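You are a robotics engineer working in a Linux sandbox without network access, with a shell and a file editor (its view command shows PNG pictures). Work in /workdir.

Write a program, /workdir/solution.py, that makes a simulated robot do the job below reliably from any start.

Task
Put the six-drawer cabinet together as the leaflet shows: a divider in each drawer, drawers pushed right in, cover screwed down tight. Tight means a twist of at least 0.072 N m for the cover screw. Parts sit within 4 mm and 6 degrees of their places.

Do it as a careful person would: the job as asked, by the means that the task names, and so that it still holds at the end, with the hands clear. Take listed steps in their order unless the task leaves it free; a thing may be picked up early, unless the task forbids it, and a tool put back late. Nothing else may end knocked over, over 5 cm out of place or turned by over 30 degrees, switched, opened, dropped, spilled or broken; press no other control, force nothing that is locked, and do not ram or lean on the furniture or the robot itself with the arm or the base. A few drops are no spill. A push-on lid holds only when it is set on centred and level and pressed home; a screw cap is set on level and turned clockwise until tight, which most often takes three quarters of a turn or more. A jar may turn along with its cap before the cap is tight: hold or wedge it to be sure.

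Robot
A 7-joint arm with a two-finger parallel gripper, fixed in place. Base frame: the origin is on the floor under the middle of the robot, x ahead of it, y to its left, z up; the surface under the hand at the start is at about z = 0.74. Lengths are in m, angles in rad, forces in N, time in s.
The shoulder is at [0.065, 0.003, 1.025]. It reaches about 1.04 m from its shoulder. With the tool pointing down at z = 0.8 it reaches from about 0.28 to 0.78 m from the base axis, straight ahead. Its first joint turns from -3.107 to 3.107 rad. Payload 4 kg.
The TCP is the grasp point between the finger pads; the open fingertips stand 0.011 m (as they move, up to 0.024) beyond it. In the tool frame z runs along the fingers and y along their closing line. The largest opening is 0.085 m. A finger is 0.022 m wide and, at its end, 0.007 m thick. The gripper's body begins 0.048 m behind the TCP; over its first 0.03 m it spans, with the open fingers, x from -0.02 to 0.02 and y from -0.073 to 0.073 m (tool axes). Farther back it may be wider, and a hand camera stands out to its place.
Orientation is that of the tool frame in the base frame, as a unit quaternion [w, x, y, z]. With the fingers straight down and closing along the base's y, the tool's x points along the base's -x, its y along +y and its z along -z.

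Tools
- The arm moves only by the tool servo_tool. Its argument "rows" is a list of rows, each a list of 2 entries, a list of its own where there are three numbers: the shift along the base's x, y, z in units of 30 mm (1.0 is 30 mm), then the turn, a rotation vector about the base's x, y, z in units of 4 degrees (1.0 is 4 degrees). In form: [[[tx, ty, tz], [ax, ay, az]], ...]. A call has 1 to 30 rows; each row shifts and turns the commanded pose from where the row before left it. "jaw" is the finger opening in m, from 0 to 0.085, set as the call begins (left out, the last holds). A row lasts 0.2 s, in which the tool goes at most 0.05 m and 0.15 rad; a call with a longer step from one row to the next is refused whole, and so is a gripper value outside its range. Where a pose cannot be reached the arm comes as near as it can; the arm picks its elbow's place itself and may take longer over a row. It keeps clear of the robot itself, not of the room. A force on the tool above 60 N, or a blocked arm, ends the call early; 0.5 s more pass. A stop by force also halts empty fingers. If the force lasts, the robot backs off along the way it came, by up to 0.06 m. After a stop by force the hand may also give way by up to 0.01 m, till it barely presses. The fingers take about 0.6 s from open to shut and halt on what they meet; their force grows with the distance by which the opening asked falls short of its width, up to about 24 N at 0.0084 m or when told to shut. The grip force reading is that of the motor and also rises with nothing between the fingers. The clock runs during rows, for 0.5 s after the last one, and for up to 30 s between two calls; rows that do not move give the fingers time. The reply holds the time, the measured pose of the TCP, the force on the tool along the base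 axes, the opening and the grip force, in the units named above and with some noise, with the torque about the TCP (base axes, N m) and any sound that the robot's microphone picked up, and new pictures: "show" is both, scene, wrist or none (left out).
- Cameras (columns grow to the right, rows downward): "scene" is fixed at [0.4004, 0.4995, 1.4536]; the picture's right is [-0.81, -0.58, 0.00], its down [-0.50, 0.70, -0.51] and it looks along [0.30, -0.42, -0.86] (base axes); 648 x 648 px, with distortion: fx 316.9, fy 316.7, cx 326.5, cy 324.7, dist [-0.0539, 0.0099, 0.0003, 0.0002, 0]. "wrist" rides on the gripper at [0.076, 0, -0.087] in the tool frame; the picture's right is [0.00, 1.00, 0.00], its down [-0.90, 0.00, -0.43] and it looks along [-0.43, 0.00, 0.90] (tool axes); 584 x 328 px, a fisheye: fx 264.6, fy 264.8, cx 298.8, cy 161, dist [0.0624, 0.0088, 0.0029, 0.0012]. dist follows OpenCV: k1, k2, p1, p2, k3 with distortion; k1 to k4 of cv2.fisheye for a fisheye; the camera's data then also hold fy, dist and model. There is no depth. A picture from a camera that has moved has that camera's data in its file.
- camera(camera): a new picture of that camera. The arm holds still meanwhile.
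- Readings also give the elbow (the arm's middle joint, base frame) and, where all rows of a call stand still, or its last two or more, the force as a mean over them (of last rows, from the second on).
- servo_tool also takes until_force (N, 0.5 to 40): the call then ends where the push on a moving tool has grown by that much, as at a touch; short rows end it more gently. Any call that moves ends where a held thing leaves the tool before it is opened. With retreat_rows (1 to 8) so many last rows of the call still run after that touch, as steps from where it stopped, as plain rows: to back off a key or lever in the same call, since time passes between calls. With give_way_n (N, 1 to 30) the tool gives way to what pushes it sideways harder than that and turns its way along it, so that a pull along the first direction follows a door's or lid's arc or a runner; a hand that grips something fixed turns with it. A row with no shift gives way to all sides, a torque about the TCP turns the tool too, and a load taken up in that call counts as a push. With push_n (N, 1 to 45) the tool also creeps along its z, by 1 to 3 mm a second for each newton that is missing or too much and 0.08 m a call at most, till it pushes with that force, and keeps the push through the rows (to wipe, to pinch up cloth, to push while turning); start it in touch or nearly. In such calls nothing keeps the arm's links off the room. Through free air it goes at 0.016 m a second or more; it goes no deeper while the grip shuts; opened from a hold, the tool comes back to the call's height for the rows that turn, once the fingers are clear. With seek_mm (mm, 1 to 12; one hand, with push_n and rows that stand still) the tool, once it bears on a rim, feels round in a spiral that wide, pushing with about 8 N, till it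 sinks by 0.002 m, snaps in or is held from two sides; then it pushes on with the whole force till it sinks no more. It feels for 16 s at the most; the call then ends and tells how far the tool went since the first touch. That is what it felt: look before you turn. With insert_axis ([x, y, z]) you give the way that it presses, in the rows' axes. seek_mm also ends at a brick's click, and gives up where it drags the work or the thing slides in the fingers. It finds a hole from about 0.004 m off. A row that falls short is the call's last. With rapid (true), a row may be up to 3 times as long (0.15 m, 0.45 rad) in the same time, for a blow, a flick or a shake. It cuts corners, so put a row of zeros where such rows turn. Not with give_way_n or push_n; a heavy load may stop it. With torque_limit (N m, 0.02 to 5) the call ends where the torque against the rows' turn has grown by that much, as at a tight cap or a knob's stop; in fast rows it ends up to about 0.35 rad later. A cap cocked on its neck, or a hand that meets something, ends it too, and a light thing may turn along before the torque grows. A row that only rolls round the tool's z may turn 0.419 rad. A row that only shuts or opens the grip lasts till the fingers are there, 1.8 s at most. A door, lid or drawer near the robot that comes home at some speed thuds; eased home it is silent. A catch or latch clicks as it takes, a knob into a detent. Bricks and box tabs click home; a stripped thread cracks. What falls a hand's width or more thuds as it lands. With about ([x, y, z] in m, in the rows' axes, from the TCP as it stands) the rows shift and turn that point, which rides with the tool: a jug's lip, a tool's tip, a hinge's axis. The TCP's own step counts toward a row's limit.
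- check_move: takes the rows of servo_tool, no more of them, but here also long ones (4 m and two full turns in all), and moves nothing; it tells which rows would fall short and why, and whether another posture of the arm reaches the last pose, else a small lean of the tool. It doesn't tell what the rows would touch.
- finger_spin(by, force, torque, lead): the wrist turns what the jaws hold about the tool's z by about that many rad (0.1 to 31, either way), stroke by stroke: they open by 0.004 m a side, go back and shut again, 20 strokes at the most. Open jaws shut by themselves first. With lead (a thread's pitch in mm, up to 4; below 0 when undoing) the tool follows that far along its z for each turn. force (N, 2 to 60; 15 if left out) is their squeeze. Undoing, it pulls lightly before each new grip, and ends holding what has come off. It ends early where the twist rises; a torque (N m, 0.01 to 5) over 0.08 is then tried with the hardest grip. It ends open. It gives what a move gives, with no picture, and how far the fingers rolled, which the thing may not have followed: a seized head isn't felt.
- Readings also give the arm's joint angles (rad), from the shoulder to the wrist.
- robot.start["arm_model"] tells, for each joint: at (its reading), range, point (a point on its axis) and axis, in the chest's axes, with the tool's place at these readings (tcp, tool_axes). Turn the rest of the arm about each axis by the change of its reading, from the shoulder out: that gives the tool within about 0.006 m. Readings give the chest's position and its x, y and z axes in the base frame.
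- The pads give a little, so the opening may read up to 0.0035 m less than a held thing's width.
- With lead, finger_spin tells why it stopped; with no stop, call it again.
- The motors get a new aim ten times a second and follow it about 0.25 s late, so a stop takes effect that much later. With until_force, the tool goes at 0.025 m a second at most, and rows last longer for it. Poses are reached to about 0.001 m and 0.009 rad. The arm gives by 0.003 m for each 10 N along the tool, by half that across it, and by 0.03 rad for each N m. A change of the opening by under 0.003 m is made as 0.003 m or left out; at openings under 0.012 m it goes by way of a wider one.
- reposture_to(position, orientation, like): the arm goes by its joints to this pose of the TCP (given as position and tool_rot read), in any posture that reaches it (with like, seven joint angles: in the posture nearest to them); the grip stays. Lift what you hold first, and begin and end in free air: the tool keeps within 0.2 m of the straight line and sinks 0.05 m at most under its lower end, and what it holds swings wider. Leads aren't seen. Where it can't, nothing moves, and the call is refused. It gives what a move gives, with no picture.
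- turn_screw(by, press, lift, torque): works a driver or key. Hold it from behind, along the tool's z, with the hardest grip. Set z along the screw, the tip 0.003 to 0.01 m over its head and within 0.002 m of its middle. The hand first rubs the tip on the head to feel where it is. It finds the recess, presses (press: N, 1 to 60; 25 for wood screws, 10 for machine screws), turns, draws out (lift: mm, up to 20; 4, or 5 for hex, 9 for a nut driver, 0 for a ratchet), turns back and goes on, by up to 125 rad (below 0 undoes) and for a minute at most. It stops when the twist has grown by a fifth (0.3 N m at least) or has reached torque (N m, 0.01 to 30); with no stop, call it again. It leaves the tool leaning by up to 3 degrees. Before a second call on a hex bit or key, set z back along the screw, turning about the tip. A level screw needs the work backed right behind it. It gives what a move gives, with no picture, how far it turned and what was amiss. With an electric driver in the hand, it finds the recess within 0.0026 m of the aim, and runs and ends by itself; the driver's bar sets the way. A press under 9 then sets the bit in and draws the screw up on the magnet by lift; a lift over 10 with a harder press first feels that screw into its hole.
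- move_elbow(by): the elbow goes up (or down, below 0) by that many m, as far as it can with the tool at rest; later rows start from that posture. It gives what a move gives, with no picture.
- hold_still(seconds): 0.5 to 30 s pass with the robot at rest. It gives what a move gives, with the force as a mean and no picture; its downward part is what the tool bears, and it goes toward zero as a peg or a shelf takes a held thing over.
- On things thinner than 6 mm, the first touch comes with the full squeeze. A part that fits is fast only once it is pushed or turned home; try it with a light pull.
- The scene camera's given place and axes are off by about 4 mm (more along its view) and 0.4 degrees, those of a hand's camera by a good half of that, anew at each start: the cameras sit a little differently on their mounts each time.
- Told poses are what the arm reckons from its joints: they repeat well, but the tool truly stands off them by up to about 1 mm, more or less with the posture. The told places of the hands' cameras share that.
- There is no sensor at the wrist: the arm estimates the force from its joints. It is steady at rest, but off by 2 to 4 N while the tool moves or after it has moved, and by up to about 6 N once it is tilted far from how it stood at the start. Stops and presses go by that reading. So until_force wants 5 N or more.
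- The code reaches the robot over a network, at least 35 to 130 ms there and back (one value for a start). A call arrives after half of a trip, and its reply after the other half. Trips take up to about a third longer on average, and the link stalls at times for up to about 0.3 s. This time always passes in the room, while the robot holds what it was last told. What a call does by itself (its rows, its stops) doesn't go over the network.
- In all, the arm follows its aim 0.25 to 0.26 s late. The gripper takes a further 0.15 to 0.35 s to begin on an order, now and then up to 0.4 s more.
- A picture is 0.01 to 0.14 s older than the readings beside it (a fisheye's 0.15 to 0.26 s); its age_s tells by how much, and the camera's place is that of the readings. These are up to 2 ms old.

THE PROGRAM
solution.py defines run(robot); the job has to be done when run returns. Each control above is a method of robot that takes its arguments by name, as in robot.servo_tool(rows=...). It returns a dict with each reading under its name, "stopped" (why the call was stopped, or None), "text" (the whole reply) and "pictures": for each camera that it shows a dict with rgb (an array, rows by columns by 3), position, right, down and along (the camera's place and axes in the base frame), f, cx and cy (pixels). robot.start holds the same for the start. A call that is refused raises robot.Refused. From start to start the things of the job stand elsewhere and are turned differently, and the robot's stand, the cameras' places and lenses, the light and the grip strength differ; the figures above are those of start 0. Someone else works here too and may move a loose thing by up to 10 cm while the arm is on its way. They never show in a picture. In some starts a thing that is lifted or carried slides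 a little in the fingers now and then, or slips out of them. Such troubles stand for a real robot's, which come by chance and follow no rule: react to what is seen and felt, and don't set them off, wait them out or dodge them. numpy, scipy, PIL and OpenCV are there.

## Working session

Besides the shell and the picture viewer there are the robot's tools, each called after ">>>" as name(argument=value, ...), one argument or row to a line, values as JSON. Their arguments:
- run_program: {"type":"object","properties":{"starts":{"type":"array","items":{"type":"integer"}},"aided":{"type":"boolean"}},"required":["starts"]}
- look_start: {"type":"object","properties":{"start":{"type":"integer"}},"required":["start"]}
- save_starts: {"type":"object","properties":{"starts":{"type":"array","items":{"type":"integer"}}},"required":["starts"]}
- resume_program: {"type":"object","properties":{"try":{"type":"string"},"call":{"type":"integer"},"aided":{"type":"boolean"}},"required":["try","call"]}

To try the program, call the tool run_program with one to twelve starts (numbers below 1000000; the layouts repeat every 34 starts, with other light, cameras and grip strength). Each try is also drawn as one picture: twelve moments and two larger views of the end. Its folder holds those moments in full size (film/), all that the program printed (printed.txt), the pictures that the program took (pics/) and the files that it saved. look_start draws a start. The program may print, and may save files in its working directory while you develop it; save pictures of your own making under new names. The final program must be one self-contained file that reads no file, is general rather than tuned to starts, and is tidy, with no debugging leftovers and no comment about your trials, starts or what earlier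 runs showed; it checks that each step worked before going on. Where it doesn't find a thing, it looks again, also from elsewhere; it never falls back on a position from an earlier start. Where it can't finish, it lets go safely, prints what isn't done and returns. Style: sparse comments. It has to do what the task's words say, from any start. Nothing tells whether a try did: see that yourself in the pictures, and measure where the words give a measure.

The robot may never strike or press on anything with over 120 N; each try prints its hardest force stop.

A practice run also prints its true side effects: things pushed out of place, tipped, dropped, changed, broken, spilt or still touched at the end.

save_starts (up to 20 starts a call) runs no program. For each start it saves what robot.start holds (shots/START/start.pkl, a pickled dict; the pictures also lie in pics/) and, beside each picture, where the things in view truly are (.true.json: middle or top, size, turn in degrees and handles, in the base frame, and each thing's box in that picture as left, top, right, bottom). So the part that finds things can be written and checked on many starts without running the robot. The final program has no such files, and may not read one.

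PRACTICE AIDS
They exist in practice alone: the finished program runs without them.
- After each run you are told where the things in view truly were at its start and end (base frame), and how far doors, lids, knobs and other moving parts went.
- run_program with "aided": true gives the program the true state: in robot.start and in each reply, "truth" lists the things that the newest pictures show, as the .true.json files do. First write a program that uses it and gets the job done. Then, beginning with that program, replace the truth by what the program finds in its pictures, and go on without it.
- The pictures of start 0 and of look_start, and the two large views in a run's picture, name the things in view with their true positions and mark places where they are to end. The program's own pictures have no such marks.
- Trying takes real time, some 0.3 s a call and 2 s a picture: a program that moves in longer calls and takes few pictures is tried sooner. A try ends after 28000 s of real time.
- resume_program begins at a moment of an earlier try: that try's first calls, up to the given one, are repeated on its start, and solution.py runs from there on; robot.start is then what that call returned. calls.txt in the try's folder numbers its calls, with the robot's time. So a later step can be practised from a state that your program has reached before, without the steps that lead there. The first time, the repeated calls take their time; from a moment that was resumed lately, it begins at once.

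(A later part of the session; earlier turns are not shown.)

```bash
cd /workdir && sed -n 341,660p src/f_cell.py
```

```text
            views = self.eyes_on(part.centre, 0.22, 3)
            self.measure(part.base, views[-1], slack(7, 7, 0.5, rz=3))
            part.move_to(fit(PANEL, part.pose, views, slack(12, 1, 0, 1.5, 0, 1), others=self.near(part))[0])
        above = self.arm.within_reach(part.pose @ grip.pose @ shift(0, aside, -0.055))
        view = self.look(*self.route(above), jaw=grip.opening)
        if part.fallen:
            self.refine(part, view, slack(0.5, 0.5, 0.5, 0.3, 0.3, 0.3))
            return
        self.measure(part.base or part, view, slack(7, 7, 0.5, rz=3))
        if part.base and self.refine(part, view, slack(8 if part.shape is DIVIDER else 1, 1.2, 0, rz=1.5)) < 0.4:
            self.lose(part, 'is not in its holder')
        if not part.kind.even and facing(part.shape, part.pose, [view], self.near(part)) < -0.1:
            part.move_to(part.pose @ ABOUT)
            raise Slid('the %s faces the other way' % part.name)

    def take(self, part, grip):
        self.sight(part, grip)
        if self.choose(part, part.pose, [(0, grip, None)])[0] >= 3:
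            raise Slid('the %s has come to lie awkwardly' % part.name)
        goal, fine = part.pose @ grip.pose, part.shape is SCREW or part.fallen
        self.go(goal @ shift(z=-0.045), goal @ shift(z=-0.03), pace=0.015)
        if fine:
            view = self.look(goal @ shift(z=-0.006), pace=0.005, until_force=8)
            if part.shape is SCREW:
                self.measure(part.base or part, view, slack(1.5, 1.5, 0.3, rz=2))
            goal = part.pose @ grip.pose
            self.go(shift(z=0.002) @ goal)
            self.arm.settle(shift(z=0.002) @ goal, [fingertip(grip.width) * UP], 0.5 * MM)
            goal = shift(z=goal[2, 3] - self.arm.tool[2, 3]) @ self.arm.aim
        arrived = self.move(goal, pace=0.002 if fine else 0.005, rest=1, until_force=8)
        if not arrived and gap(goal, self.arm.tool)[0] > 2.5 * MM:
            raise Mishap('the fingers meet something at the %s' % part.name)
        self.arm.open(0, 'wrist')
        view = self.view()
        self.held, self.hold, self.grip, self.span = part, inv(view.tool) @ part.pose, grip, self.arm.width
        self.hold[1, 3] = inv(grip.pose)[1, 3]
        # A screw that is merely to be moved may swing round as the fingers shut.
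        least = 0.003 if part.shape is SCREW and grip.sort else max(0.5 * grip.width, grip.width - 0.004)
        try:
            if not least < self.span < grip.width + 0.002:
                raise Mishap('the fingers have missed the %s' % part.name)
            self.measure_held(view, False)
        except Mishap as mishap:
            self.release(part.base)
            part.misses += 1
            if part.kind.grips:
                self.lose(part, 'is not taken')
            raise mishap
        self.origin = part.base and (part.base, inv(part.base.pose) @ part.pose)
        part.rest_on(None)
        self.go(shift(z=0.035) @ self.arm.aim, pace=0.008)

    def release(self, base):
        self.arm.open(self.grip.opening - 0.003)
        self.held.rest_on(base)
        self.held = None

    def back_off(self, **options):
        return self.look(self.arm.within_reach(self.arm.aim @ shift(z=-0.055)), pace=0.015, **options)

    def slot_in(self, holder, seat):
        """Lowers the held plate into a slot of its holder, feeling for the slot if it bears on the rim."""
        def over(rise):
            return self.tool_for(holder.pose @ shift(z=rise) @ seat)

        def proud():
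            return (self.arm.tool - over(0))[2, 3]

        depth = TOPS[holder.name] - apply(seat, self.held.shape.corners)[:, 2].min()
        for attempt in range(3):
            view = self.look(*([] if attempt else self.route(over(depth + 0.045))), over(depth + 0.045))
            self.measure_held(view, False)
            self.measure(holder, view, slack(7, 7, 0.5, rz=3))
            self.measure(holder, self.look(over(depth + 0.017), pace=0.01), slack(2, 2, 0.5, rz=1))
            self.move(over(depth + 0.007), pace=0.005, until_force=8)
            self.arm.settle(over(depth + 0.007), [self.hold[:3, 3]], 0.4 * MM)
            self.move(shift(z=-depth - 0.008) @ self.arm.aim, pace=0.003, until_force=7)
            if proud() > 0.0025:
                self.move(rest=3, push_n=8, seek_mm=2.5, insert_axis=[0, 0, -1])
            if proud() < 0.7 * depth:
                return
        raise Mishap('the %s does not go into its holder' % self.held.name)

    def put_back(self):
        """Returns a plate to its holder, where it settles level."""
        part, (holder, seat), self.origin = self.held, self.origin, None
        self.slot_in(holder, seat)
        self.release(holder)
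        part.move_to(holder.pose @ seat)
        self.back_off()

    def lay_down(self):
        """Lowers whatever the hand holds on to bare table, however it is held."""
        part, goal = self.held, self.arm.aim
        for _, place in self.places(part, len(part.kind.stances) - 1):
            T = pose((apply(place, part.shape.centre) - part.centre) * [1, 1, 0]) @ self.arm.aim
            T = shift(z=self.height + MM - apply(T, hand(self.grip.width)[1])[:, 2].min()) @ T
            if self.strain(T) + self.clash(T, self.grip.opening, part) < 0.8:
                goal = T
                self.go(*self.route(goal)[:-1])
                break
        self.move(goal, pace=0.005, until_force=6)
        self.release(None)
        part.fallen = True
        self.back_off()

    def tool_for(self, place):
        return place @ inv(self.hold)

    def insert(self, base, seat, depth):
        """Lowers the held part to a seat (a pose on the base) that it enters from so high up."""
        def over(rise, x=0.0, y=0.0):
            return self.tool_for(base.pose @ shift(x, y, rise) @ seat)

        def proud():
            return (apply(part.pose, foot) - apply(base.pose @ seat, foot))[:, 2].max()

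        part = self.held
        foot = part.shape.corners[np.argsort(apply(seat, part.shape.corners)[:, 2])[:4]]
        clear = max(depth + 0.035, self.height + 0.104 - (base.pose @ seat)[2, 3] if base.root() is self.frame else 0)
        for attempt, (x, y) in enumerate(np.array([(0, 0), (0, 0), (0, 0.7), (1, 0), (-1, 0), (0, -0.7)]) * MM):
            if part.shape is COVER:
                # The cover hides the frame unless it is turned across it.
                across = min((over(clear) @ turn(z=side * np.pi / 2) for side in (-1, 1)), key=self.roll)
                view = self.look(*([] if attempt else self.route(across)), across)
            else:
                view = self.look(*([] if attempt else self.route(over(clear))), over(clear))
            self.measure_held(view)
            self.measure(base, view, slack(5, 5, 0.5, rz=3))
            view = self.look(over(clear), over(depth + 0.005), pace=0.01, until_force=8)
            self.measure_held(view, part.shape is PANEL)
            if part.shape is not COVER:
                self.measure(base, view, slack(2, 2, 0.5, rz=1.5))
            self.go(over(depth + 0.0025, x, y))
            self.arm.settle(over(depth + 0.0025, x, y), apply(self.hold, foot), 0.55 * MM)
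            self.move(shift(z=-min(0.0085, depth + 0.004)) @ self.arm.aim, pace=0.002, until_force=6)
            self.measure_held(self.look(), part.shape is PANEL)
            if proud() < depth - 0.0025:
                # Once in, the panel keeps to the lips behind it, clear of the partitions.
                self.move(over(0.0005, x, y + 0.001 * (part.shape is PANEL)), pace=0.004, until_force=7)
                self.measure_held(self.look(), False)
                # A plate may have slid down in the fingers unseen; this deep, it can only stand on the floor.
                if proud() < (0.38 * depth if part.kind.holder else 0.003):
                    return
            self.go(shift(z=max(0, over(depth + 0.005)[2, 3] - self.arm.aim[2, 3])) @ self.arm.aim, pace=0.008)
        raise Mishap('the %s does not go in' % part.name)

    def set_down(self, place):
        self.measure_held(self.look(*self.route(self.tool_for(shift(z=0.05) @ place))))
        self.go(self.tool_for(shift(z=0.01) @ place), pace=0.005, until_force=8)
        self.move(self.tool_for(shift(z=-0.0005) @ place), pace=0.002, until_force=6)
        part = self.held
        self.release(None)
        part.move_to(place)

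    def holder_for(self, part, rank):
        return next(iter(self.named(part.kind.holder)), None) if rank + 1 < len(part.kind.stances) else None

    def free(self, part, shadow=0.012):
        """The cells of the workplace that nothing takes up but this part, which hides the table so far round it."""
        free = np.all([self.plan.share(['table'], [z]) > 0.5 for z in (0.003, 0.009)], 0)
        free |= footprint(part.shape, part.pose, shadow)
        for other in self.parts:
            if other not in part.family():
                free &= ~footprint(other.shape, other.pose, 0.004)
        return free & (self.workplace(0.02) & self.plan.top
                       | self.workplace(0.15) & ndimage.binary_erosion(self.plan.top, iterations=10))

    def places(self, part, rank):
        """Free places for a part in the stances of this rank, each after its distance, the nearest first."""
        holder, stances, found = self.holder_for(part, rank), part.kind.stances[rank], []
        if holder:
            slots = [seat[1, 3] for seat in SEATS[holder.name]
                     if all(gap(holder.pose @ seat, other.pose)[0] > 0.015 for other in holder.load)]
            return [(0, holder.pose @ shift(0, y, TOPS[holder.name]) @ half @ stance)
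                    for y in slots for half in (np.eye(4), ABOUT) for stance in stances]
        free = self.free(part)
        xy = np.stack(np.meshgrid(*[np.arange(-36, 37) * CELL] * 2, indexing='ij'), -1)
        step = 2 if part.shape is FRAME else 5
        for stance, swing in itertools.product(stances, np.arange(-12, 12) * 15 * DEG):
            half = np.abs(apply(stance, part.shape.corners)[:, :2]).max(0) + (0.03 if part.shape is SCREW else 0.012)
            yaw = yaw_of(part.pose @ inv(stance)) + swing
            foot = (np.abs(xy @ turn(z=yaw)[:2, :2]) < half).all(2)
            fits = cv2.filter2D(np.float32(~free), -1, np.float32(foot)) < 0.5
            turned = flat(0, 0, self.height, yaw) @ stance
            found += [(np.linalg.norm(at - part.centre[:2]) + 0.05 * abs(swing), shift(*at) @ turned)
                      for at in GRID[::step, ::step][fits[::step, ::step]]]
        return sorted(found, key=lambda place: place[0])

    def onward(self, part, rank):
        """The ways from the stances of this rank to those of a better one."""
        ends = [place for lower in range(rank) for _, place in self.places(part, lower)[:100]]
        ways = handful([(grip.cost, grip, None) for grip in pinches(part.kind)], None if part.kind.holder else 60,
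                       part.kind.stances[rank], sum(part.kind.stances[:rank], []))
        strains = [min([self.strain(end @ grip.pose) for end in ends if grip.suits(end, self.height)], default=9)
                   for _, grip, _ in ways]
        return handful([(way[0] + strain, way[1], None) for way, strain in zip(ways, strains) if strain <= 1], 60)

    def fetch(self, part, effort):
        """Moves a part to the best stance that one grip can give it, at a place from where going on takes little effort."""
        starts = [self.choose(part, part.pose, [(grip.cost, grip, None)]) for grip in pinches(part.kind)]
        starts = [(cost + 0.3 * part.tries.count(grip.sort), grip, None) for cost, grip, _ in starts if cost < 3]
        for rank, stances in enumerate(part.kind.stances):
            usable, best = handful(starts, None if self.holder_for(part, rank) else 8, stances), (9, None, None)
            ways = self.onward(part, rank) if rank and usable else None
            for far, place in self.places(part, rank)[:4000] if usable else ():
                if 3 * far + usable[0][0] + 0.3 + 0.5 * bool(rank) > best[0]:
                    break
                cost, grip, _ = self.choose(part, place, [way for way in usable if way[0] + 3 * far + 0.3 < best[0]])
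                if cost < 4 and cost + 3 * far < best[0]:
                    cost += 3 * far + (self.choose(part, place, ways)[0] if rank else effort(place))
                    best = min(best, (cost, grip, place), key=lambda option: option[0])
            if best[1]:
                part.tries.append(best[1].sort)
                return self.transfer(part, rank, *best[1:])
        if part.kind.grips and not part.base and apply(part.pose, part.shape.corners)[:, 2].min() < self.height + 0.008:
            ways = [(grip.cost, grip, None) for grip in pinches(part.kind)]
            if starts or not self.slide(lambda: self.choose(part, part.pose, ways)[0]):
                self.drag(part)
        self.lose(part, 'cannot be taken')

    def roomy(self, place, spare):
        """Whether the arm reaches all over the frame at this place."""
        points = apply(place, np.array([(-94, 0, 160), (94, 0, 160), (-57, -54, 145), (57, -54, 145),
                                        (-22, 52, 175), (22, 52, 175)]) * MM)
        kin = self.arm.kin
        return all(kin.spare(tool_pose(p, 0)) > spare and kin.polar(p)[0] > 0.24 + spare for p in points)

    def slide(self, effort):
        """Draws the cabinet along the table by its cover's handle to where little effort is left; tells whether it did."""
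        frame, home, options = self.frame, self.frame.pose, []
        cover = next((part for part in frame.load if part.shape is COVER), None)
        free = self.free(frame, 0.05)
        free[cells_under(self.clutter.data)] = False
        free |= footprint(FRAME, home, 0.008)
        for far, angle in itertools.product((0.06, 0.1, 0.14), np.arange(16) * np.pi / 8) if cover else ():
            step = far * np.array([np.cos(angle), np.sin(angle), 0])
            if self.roomy(pose(step) @ home, 0.012) and all(free[footprint(FRAME, pose(t * step) @ home, 0.008)].all()
                                                            for t in np.linspace(0.2, 1, 5)):
                frame.move_to(pose(step) @ home)
                options.append((effort() + 3 * far, step))
                frame.move_to(home)
        cost, step = min(options, key=lambda option: option[0], default=(np.inf, None))
        if cost > 3:
            return False
        ways = [(grip.cost + self.strain(pose(step) @ cover.pose @ grip.pose), grip, None) for grip in cover.kind.grips]
        cost, grip, _ = self.choose(cover, cover.pose, ways)
        if cost > 3:
            return False
        view = self.look(*self.route(self.arm.within_reach(cover.pose @ grip.pose @ shift(z=-0.055))), jaw=grip.opening)
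        self.measure(frame, view, slack(5, 5, 0.5, rz=3))
        self.go(cover.pose @ grip.pose @ shift(z=-0.03), cover.pose @ grip.pose, pace=0.005, until_force=8)
        start = self.arm.open(0)['position']
        if abs(self.arm.width - grip.width) < 0.004:
            self.move(pose(step) @ self.arm.aim, pace=0.004, rest=1, until_force=25)
            frame.move_to(pose((self.arm.tool[:3, 3] - start) * [1, 1, 0]) @ frame.pose)
        self.arm.open(grip.opening)
        self.measure(frame, self.back_off(), slack(7, 7, 0.5, rz=3))
        return True

    def drag(self, part):
        """Puts the shut fingers on a part that no grip suits and draws it toward open table."""
        def hindrance(step):
            points = np.concatenate([apply(part.pose, part.shape.skin[::3]) + t * step for t in (0.3, 0.6, 1)])
            hits = sum(inside(other.shape.boxes, apply(inv(other.pose), points), -MM) for other in self.near(part))
            hits = np.mean(hits + (self.clutter.query(points, distance_upper_bound=0.008)[0] < 1))
            end = part.centre + step
            return 20 * hits - 10 * room[cells_under(end[None])][0] + 10 * max(0.08, abs(self.arm.kin.polar(end)[0] - 0.5))

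        room = cv2.distanceTransform(np.uint8(self.free(part)), cv2.DIST_L2, 5) * CELL
        steps = [0.06 * np.array([np.cos(angle), np.sin(angle), 0]) for angle in np.arange(16) * np.pi / 8]
        steps = sorted(((hindrance(step) + 0.3 * part.tries.count(i), i, step) for i, step in enumerate(steps)),
                       key=lambda way: way[0])
        bearing, options = self.arm.kin.polar(part.centre)[1], []
        for at in apply(part.pose, np.r_[[part.shape.centre], part.shape.boxes.mean(2)]):
            column = np.r_[at[:2], self.height] + np.arange(0, 0.2, MM)[:, None] * UP
            top = column[inside(part.shape.boxes, apply(inv(part.pose), column), 0.004)][-1] - 0.004 * UP
            for (cost, i, step), swing, lean in itertools.product(steps[:3], range(-90, 91, 45), (0, 20, 40)):
                T = flat(*top, bearing) @ turn(y=-lean * DEG) @ turn(z=np.pi + swing * DEG) @ DOWN @ shift(z=-fingertip(0))
                clash = max(self.clash(shift(*offset) @ T, 0, part) for offset in (0.03 * UP, 0.002 * UP, 0.002 * UP + step))
                if clash < 3 and self.strain(T) < 1:
                    lever = np.linalg.norm((at - part.centre)[:2])
                    options.append((cost + clash + self.strain(T) + lean / 80 + 20 * lever, i, step, T))
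        if options:
            _, i, step, T = min(options, key=lambda option: option[0])
            part.tries.append(i)
            self.go(*self.route(shift(z=0.03) @ T), jaw=0)
            self.move(shift(z=-0.004) @ T, pace=0.003, until_force=6)
            self.move(shift(*step) @ self.arm.aim, pace=0.003, push_n=8, insert_axis=[0, 0, -1])
            self.move(self.arm.within_reach(shift(z=0.04) @ self.arm.tool), pace=0.01)
            part.move_to(shift(*step) @ part.pose)

    def transfer(self, part, rank, grip, place):
        holder = self.holder_for(part, rank)
        self.take(part, grip)
        if holder:
            seat = inv(holder.pose) @ place
            self.slot_in(holder, seat)
            self.release(None if rank else holder)
        else:
            self.set_down(place)
        part.fallen = bool(rank)
        view = self.back_off(jaw=grip.opening)
        if rank:
            if not self.examine(part, part.centre):
                self.lose(part, 'is not where it was put')
        elif holder:
            part.move_to(holder.pose @ shift(0, apply(seat, part.shape.centre)[1], 0.005))
        else:
            self.measure(part, view, slack(4, 4, 0.5, rz=3))

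    def tidy(self, part):
        """Brings a fallen part back to its proper stance."""
        ways = [(grip.cost, grip, None) for grip in part.kind.grips]
        for _ in range(5):
            if part.fallen:
                self.fetch(part, lambda place: 0 if part.kind.holder else self.choose(part, place, ways)[0])
        if part.fallen:
            raise Mishap('the %s cannot be set upright' % part.name)
```

```bash
cd /workdir && cat src/g_job.py
```

```text
# ---------------------------------------------------------------- the job

class Job(Bench):
    def __init__(self, robot):
        super().__init__(robot)
        self.step, self.due, self.hauls = 'finding the parts', None, 0
        self.screw, self.tight, self.blanks, self.searches = Part('screw'), [], [], 0

    def recover(self, trouble):
        """Frees the hand, finds out how things stand, and sets fallen parts right."""
        if self.held and self.held.kind.holder and self.origin:
            self.put_back()
        elif self.held:
            self.lay_down()
        elif self.arm.tool[2, 3] < self.height + 0.15:
            self.move(self.arm.within_reach(self.arm.aim @ shift(z=-0.04)), pace=0.01)
        for screw in self.named('screw'):
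            if not screw.fitted:
                screw.rest_on(None)
                self.parts.remove(screw)
        if not isinstance(trouble, Slid):
            self.survey()
        if self.due:
            self.adopt(*self.due)
        for part in sorted(self.parts, key=lambda part: -part.centre[2]):
            self.tidy(part)

    def adopt(self, part, base, seat):
        """Counts a part as fitted if it has dropped right into the seat that it was bound for."""
        place = base.pose @ seat
        if part.fallen and {part, base} <= set(self.parts) and part.shape.apart(place, part.pose) < 0.0028:
            halves = [np.eye(4)] + [ABOUT] * part.kind.even
            if part.kind.holder or any(gap(place @ half, part.pose)[1] < 0.1 for half in halves):
                part.fallen = False
                part.move_to(place)
                part.rest_on(base)

    def bring_frame(self):
        """Moves the empty frame nearer if the arm would not reach all over it."""
        if self.hauls < 3 and not self.frame.load and not self.roomy(self.frame.pose, 0.012):
            self.hauls += 1
            self.fetch(self.frame, lambda T: 0 if self.roomy(T, 0.025) else 1 if self.roomy(T, 0.015) else np.inf)

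    def pick(self, loose, base, seats):
        """Takes the handiest of the loose parts so that it can go to one of the seats on the base; gives that seat."""
        ways = self.ways_to(loose[0], [base.pose @ seat for seat in seats])
        ways = [(cost, grip, inv(base.pose) @ end) for cost, grip, end in ways]
        for _ in range(3 * bool(ways)):
            cost, grip, seat, part = min(((*self.choose(part, part.pose, ways), part) for part in loose),
                                         key=lambda option: (option[0], self.arm.kin.polar(option[3].centre)[0]))
            if cost < 3:
                self.take(part, grip)
                return seat
            if part.shape is not SCREW:
                self.survey()
            least = min([way[0] for way in ways if way[1].suits(part.kind.stances[0][0], 0)], default=0)
            self.fetch(part, lambda place: 3 * (self.choose(part, place, ways)[0] - least))
        raise Mishap('the %s cannot be taken' % loose[0].name)

    def install(self, name, base, meant, depth, push=0):
        for part in base.load:
            if part.name == name and gap(base.pose @ meant, part.pose)[0] < 0.025:
                return part
        self.step = 'fitting a %s into the %s' % (name, base.name)
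        loose = [part for part in self.named(name) if not part.fitted]
        if not loose or base not in self.parts:
            raise Mishap('no %s is to be seen' % (base.name if loose else name))
        self.bring_frame()
        seat = self.pick(loose, base, [meant] + [meant @ ABOUT] * KINDS[name].even)
        part = self.held
        self.due = (part, base, shift(y=push) @ meant) if part.shape is not COVER else None
        self.insert(base, seat, depth)
        if push:
            self.move(self.tool_for(base.pose @ shift(y=push, z=0.0005) @ seat), pace=0.002, rest=1, until_force=6)
        self.release(base)
        part.move_to(base.pose @ shift(y=push) @ meant)
        view = self.look(shift(z=0.05) @ self.arm.aim, pace=0.015)
        self.measure(base, view, slack(2, 2, 0.5, rz=1.5))
        if self.refine(part, view, slack(1.5, 3, 0, rz=1.5)) < 0.35:
            self.lose(part, 'does not sit right')
        return part

    def fill(self, name, base, floor):
        """Fits a row of drawers, each right back to the panel, and then their dividers."""
        y = DRAWER_HOME - (inv(self.frame.pose) @ base.pose)[1, 3]
        drawers = [self.install(name, base, shift(x, y - 0.0042, floor), 0.034, 0.0042) for x in BAYS]
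        for drawer in drawers:
            self.install('divider', drawer, shift(z=0.0033), 0.0287)
        return drawers

    def push_in(self, drawer):
        """Pushes a drawer in by its knob with shut fingers."""
        home = inv(self.frame.pose) @ drawer.pose
        start, home[1, 3] = home[1, 3], DRAWER_HOME + 0.001
        knob = shift(0, -0.063, 0.006)
        ways = [(lean / 50, Grip(knob @ turn(x=lean * DEG) @ flat(0, -0.011, 0, yaw * DEG) @ DOWN, 0, 0), None)
                for lean in (0, 10, 20, 30) for yaw in (90, 270)]
        cost, grip, _ = self.choose(drawer, self.frame.pose @ shift(y=start - home[1, 3] - 0.008) @ home, ways)
        if cost < 3:
            before, goal = (self.frame.pose @ shift(y=y) @ home @ grip.pose for y in (start - home[1, 3] - 0.008, 0))
            self.go(*self.route(before @ shift(z=-0.055)), jaw=0)
            self.go(before, pace=0.005, until_force=8)
            self.move(goal, pace=0.002, rest=1, until_force=7)
            self.go(before, before @ shift(z=-0.055), pace=0.01)

    def inspect(self, drawers):
        """Looks a row over before it is covered: dividers in place, drawers right in."""
        for _ in range(3):
            views = self.eyes_on(drawers[1].centre, 0.22)
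            self.measure(self.frame, views[-1], slack(5, 5, 0.5, rz=3))
            for drawer in drawers:
                for part in drawer.family():
                    doubt = slack(1.5, 12, 0, rz=2) if part is drawer else slack(1, 1, 0, rz=1)
                    T, share, _ = fit(part.shape, part.pose, views, doubt, others=self.near(part))
                    if share < 0.35:
                        self.lose(part, 'is out of its place')
                    part.move_to(T)
            out = [drawer for drawer in drawers if (inv(self.frame.pose) @ drawer.pose)[1, 3] < DRAWER_HOME - 0.002]
            if not out:
                return
            for drawer in out:
                self.push_in(drawer)
        raise Mishap('a drawer does not go right in')

    def find_screw(self):
        """The pose of a loose screw and its holder: one that stands in the rack, or else one that lies somewhere."""
        for rack in self.named('rack'):
            views = self.eyes_on(apply(rack.pose, (0, 0.127, 0.02)), 0.18)
            self.measure(rack, views[-1], slack(5, 5, 0.5, rz=3))
            for x in (-0.018, 0.018):
                T, share, _ = fit(SCREW, rack.pose @ shift(x, 0.127, 0.0062), views, slack(1.5, 1.5, 0))
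                top = apply(T, [(0.002 * np.cos(a), 0.002 * np.sin(a), 0.0175) for a in range(6)])
                if share > 0.35 and np.mean([view.colours(top, self.tone) != COLOURS.index('wood') for view in views]) > 0.7:
                    return T, rack
        self.survey()
        taken = np.any([footprint(part.shape, part.pose, 0.003) for part in self.parts], 0)
        specks = self.plan.specks('table', 0, taken | ~self.workplace(0.16))
        for part in self.parts:
            if part.name in TOPS:
                z = part.pose[2, 3] + TOPS[part.name] - self.height
                plain = footprint(part.shape, part.pose)
                if part.shape is COVER:
                    face, handle = (footprint(Shape([[-x, x, -y, y, 0, 9]]), part.pose) for x, y in ((86, 54), (58, 12)))
                    plain = face & ~handle
                specks += [(0.6 * clarity, spot) for clarity, spot in self.plan.specks(part.kind.colour, z, ~plain)]
        specks.sort(key=lambda speck: -speck[0] / (1 + sum(np.linalg.norm(speck[1] - old) < 0.01 for old in self.blanks)))
        for _, spot in specks[:6]:
            T = screw_near(self.eyes_on(spot, 0.16), spot, self.tone, self.parts)
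            if T is not None:
                return T, None
            self.blanks.append(spot)
        self.searches += 1
        if self.searches % 3 == 0:
            # It may lie where the cabinet hides the table.
            behind = self.frame.centre + 0.1 * unit((self.frame.centre - self.arm.kin.shoulder) * [1, 1, 0])
            self.slide(lambda: -10 * np.linalg.norm(self.frame.centre - behind))
        raise Mishap('no screw is to be seen')

    def feel_in(self, cover, seat):
        """Taps the held screw on the cover till its tip sinks into the hole."""
        def over(rise, x=0.0, y=0.0):
            return self.tool_for(cover.pose @ shift(x, y, rise) @ seat)

        screw = self.held
        view = self.look(*self.route(over(0.03)))
        self.measure_held(view)
        self.measure(cover, view, slack(5, 5, 0.5, rz=3))
        # The first tap, beside the hole, tells how far the tip stands out.
        spiral = [0.4 * np.sqrt(i) * np.array([np.cos(2.4 * i), np.sin(2.4 * i)]) for i in range(16)]
        offsets = [(0, 7), (0, 0), (0, 0)] + spiral
        rise = 0.006
        for tap, (x, y) in enumerate(np.array(offsets) * MM):
            aim = over(rise, x, y) if rise > 0 else over(rise, x / 2, y / 2)
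            self.go(shift(z=max(0, aim[2, 3] - self.arm.aim[2, 3])) @ self.arm.aim, aim, pace=0.005)
            if tap:
                self.arm.settle(aim, [self.hold[:3, 3]], 0.3 * MM)
            self.move(shift(z=-rise - 0.0085) @ self.arm.aim, pace=0.001, until_force=5)
            sunk = (cover.pose @ seat)[2, 3] - screw.pose[2, 3]
            if not tap and abs(sunk) > 0.005:
                raise Mishap('the screw has shifted in the fingers')
            if sunk > 0.0053:
                return
            # Part way down, the tip stands on the frame beside the thread.
            rise = -0.0025 if tap and sunk > 0.0028 else 0.0016
            if rise > 0 and (not tap or abs(sunk) > 0.001):
                view = self.look()
                self.measure(cover, view, slack(2, 2, 0.3, rz=1))
                sight = screw.pose[:3, 3] - view.camera[:3, 3]
                T = pose(sight * sunk / sight[2]) @ screw.pose
                pivot = flat(*T[:3, 3], np.arctan2(sight[1], sight[0]))
                T, share, _ = fit(SCREW, T, [view], slack(2.5, 1, 0, 1.5, 5), pivot)
                if share < 0.3:
                    raise Mishap('the screw has shifted in the fingers')
                self.hold = inv(view.tool) @ T
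        raise Mishap('the screw does not go in')

    def over_hole(self, cover, hole, rise, swing):
        at = apply(cover.pose, hole[:3, 3])
        return tool_pose(at + rise * UP, np.pi + self.arm.kin.polar(at)[1] + swing * DEG)

    def head_height(self, cover, hole, swings):
        """How high a screw's head tops the cover at this hole, seen from these sides; None if there is none."""
        views = []
        for swing in swings:
            goal = self.arm.within_reach(self.over_hole(cover, hole, 0.045, swing))
            view = self.look(*(self.route(goal) if gap(goal, self.arm.aim)[0] > 0.05 else [goal]), jaw=0.03)
            self.measure(cover, view, slack(3, 3, 0.3, rz=1.5))
            view.camera, view.tool = inv(cover.pose @ hole) @ view.camera, inv(cover.pose @ hole) @ view.tool
            views.append(view)
        T, share, _ = fit(HEAD, shift(z=0.007), views, slack(1.5, 1.5, 5))
        return T[2, 3] if share > 0.45 else None

    def spin(self, cover, hole, rise, **how):
        """Turns the screw with the fingertips so high over the cover; tells whether its twist stopped them."""
        goal = self.over_hole(cover, hole, rise + fingertip(0.0085), -60)
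        self.go(shift(z=0.012) @ goal, jaw=0.02)
        self.go(shift(z=0.002) @ goal, pace=0.003, until_force=8)
        self.arm.settle(shift(z=0.002) @ goal, [fingertip(0.0085) * UP], 0.35 * MM)
        self.move(shift(z=goal[2, 3] - self.arm.tool[2, 3]) @ self.arm.aim, pace=0.001, until_force=6)
        stop = self.arm.note(self.robot.finger_spin(**how))['stopped'] or ''
        self.go(shift(z=0.015) @ self.arm.aim, pace=0.008, jaw=0.02)
        if 'nothing' in stop:
            raise Mishap('the fingers have missed the screw')
        return 'twist' in stop or 'too hard' in stop

    def tighten(self, screw, cover, hole):
        """Spins the screw down till its head bears on the cover and the hardest grip has twice failed to turn it on."""
        firm = 0
        for _ in range(14):
            height = self.head_height(cover, hole, (80, -80)) or self.head_height(cover, hole, (-40, 30, 110))
            if not height:
                self.lose(screw, 'does not stand in its hole')
            if height > 0.0065:
                self.spin(cover, hole, height - 0.005, by=15, lead=0.7, torque=0.1)
            else:
                stuck = self.spin(cover, hole, 0.0005, by=15 if height > 0.0037 else 7, lead=0.05, torque=0.2, force=60)
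                firm += height < (0.005 if stuck else 0.0037)
            if firm == 2:
                return
        raise Mishap('the screw does not get tight')

    def screw_in(self, cover, hole):
        self.step = 'screwing the cover down'
        screw = next((part for part in cover.load if gap(part.pose, cover.pose @ hole)[0] < 0.025), None)
        if not screw:
            screw, (place, holder) = self.screw, self.find_screw()
            screw.pose, screw.fallen = place, False
            screw.rest_on(holder)
            self.parts.append(screw)
            self.feel_in(cover, self.pick([screw], cover, [hole @ turn(z=yaw * DEG) for yaw in range(0, 360, 20)]))
            self.release(cover)
            screw.pose, self.screw = cover.pose @ hole @ shift(z=-0.009), Part('screw')
            self.go(shift(z=0.02) @ self.arm.aim, pace=0.008)
        if screw not in self.tight:
            self.tighten(screw, cover, hole)
            self.tight.append(screw)

    def assemble(self):
        """Does the leaflet's steps in their order, passing over those that are done."""
        self.install('back panel', self.frame, shift(0, 0.0515, 0.0156), 0.0724)
        base, floor = self.frame, 0.0156
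        for drawer, lid, seat, depth in [('blue drawer', 'shelf', shift(0, -0.0025, 0.0498), 0.0382),
                                         ('yellow drawer', 'cover', shift(z=0.086), 0.004)]:
            if not any(part.fitted for part in self.named(lid)):
                self.inspect(self.fill(drawer, base, floor))
            base, floor = self.install(lid, self.frame, seat, depth), 0.0035
        holes = [shift(x, 0, 0.007) for x in (-0.094, 0.094)]
        for hole in sorted(holes, key=lambda hole: -self.arm.kin.polar((base.pose @ hole)[:3, 3])[0]):
            self.screw_in(base, hole)

    def work(self):
        """Assembles, putting things right after each mishap, for as long as it gets on; gives the mishap that ended it."""
        trouble, most, patience = None, -1, 0
        while True:
            try:
                self.recover(trouble)
                return self.assemble()
            except Exception as mishap:
                trouble = mishap.with_traceback(None)
            done = sum(part.fitted for part in self.parts) + len(self.tight)
            most, patience = (done, 10) if done > most else (most, patience - 1)
            if not patience:
                return trouble

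    def withdraw(self):
        """Lets go of anything still held and takes the hand clear."""
        for step in (lambda: self.held and self.lay_down(),
                     lambda: self.go(*self.route(self.eye_on(np.r_[0.45, 0, self.height], 0.45))[:-1], jaw=0.05)):
            try:
                step()
            except (Mishap, self.robot.Refused) as mishap:
                print('Could not withdraw in good order: %s.' % mishap)


def run(robot):
    job = Job(robot)
    trouble = job.work()
    job.withdraw()
    if trouble:
        print('Not done: %s and the steps after it; %s.' % (job.step, trouble))
    else:
        print('The cabinet is assembled.')
```

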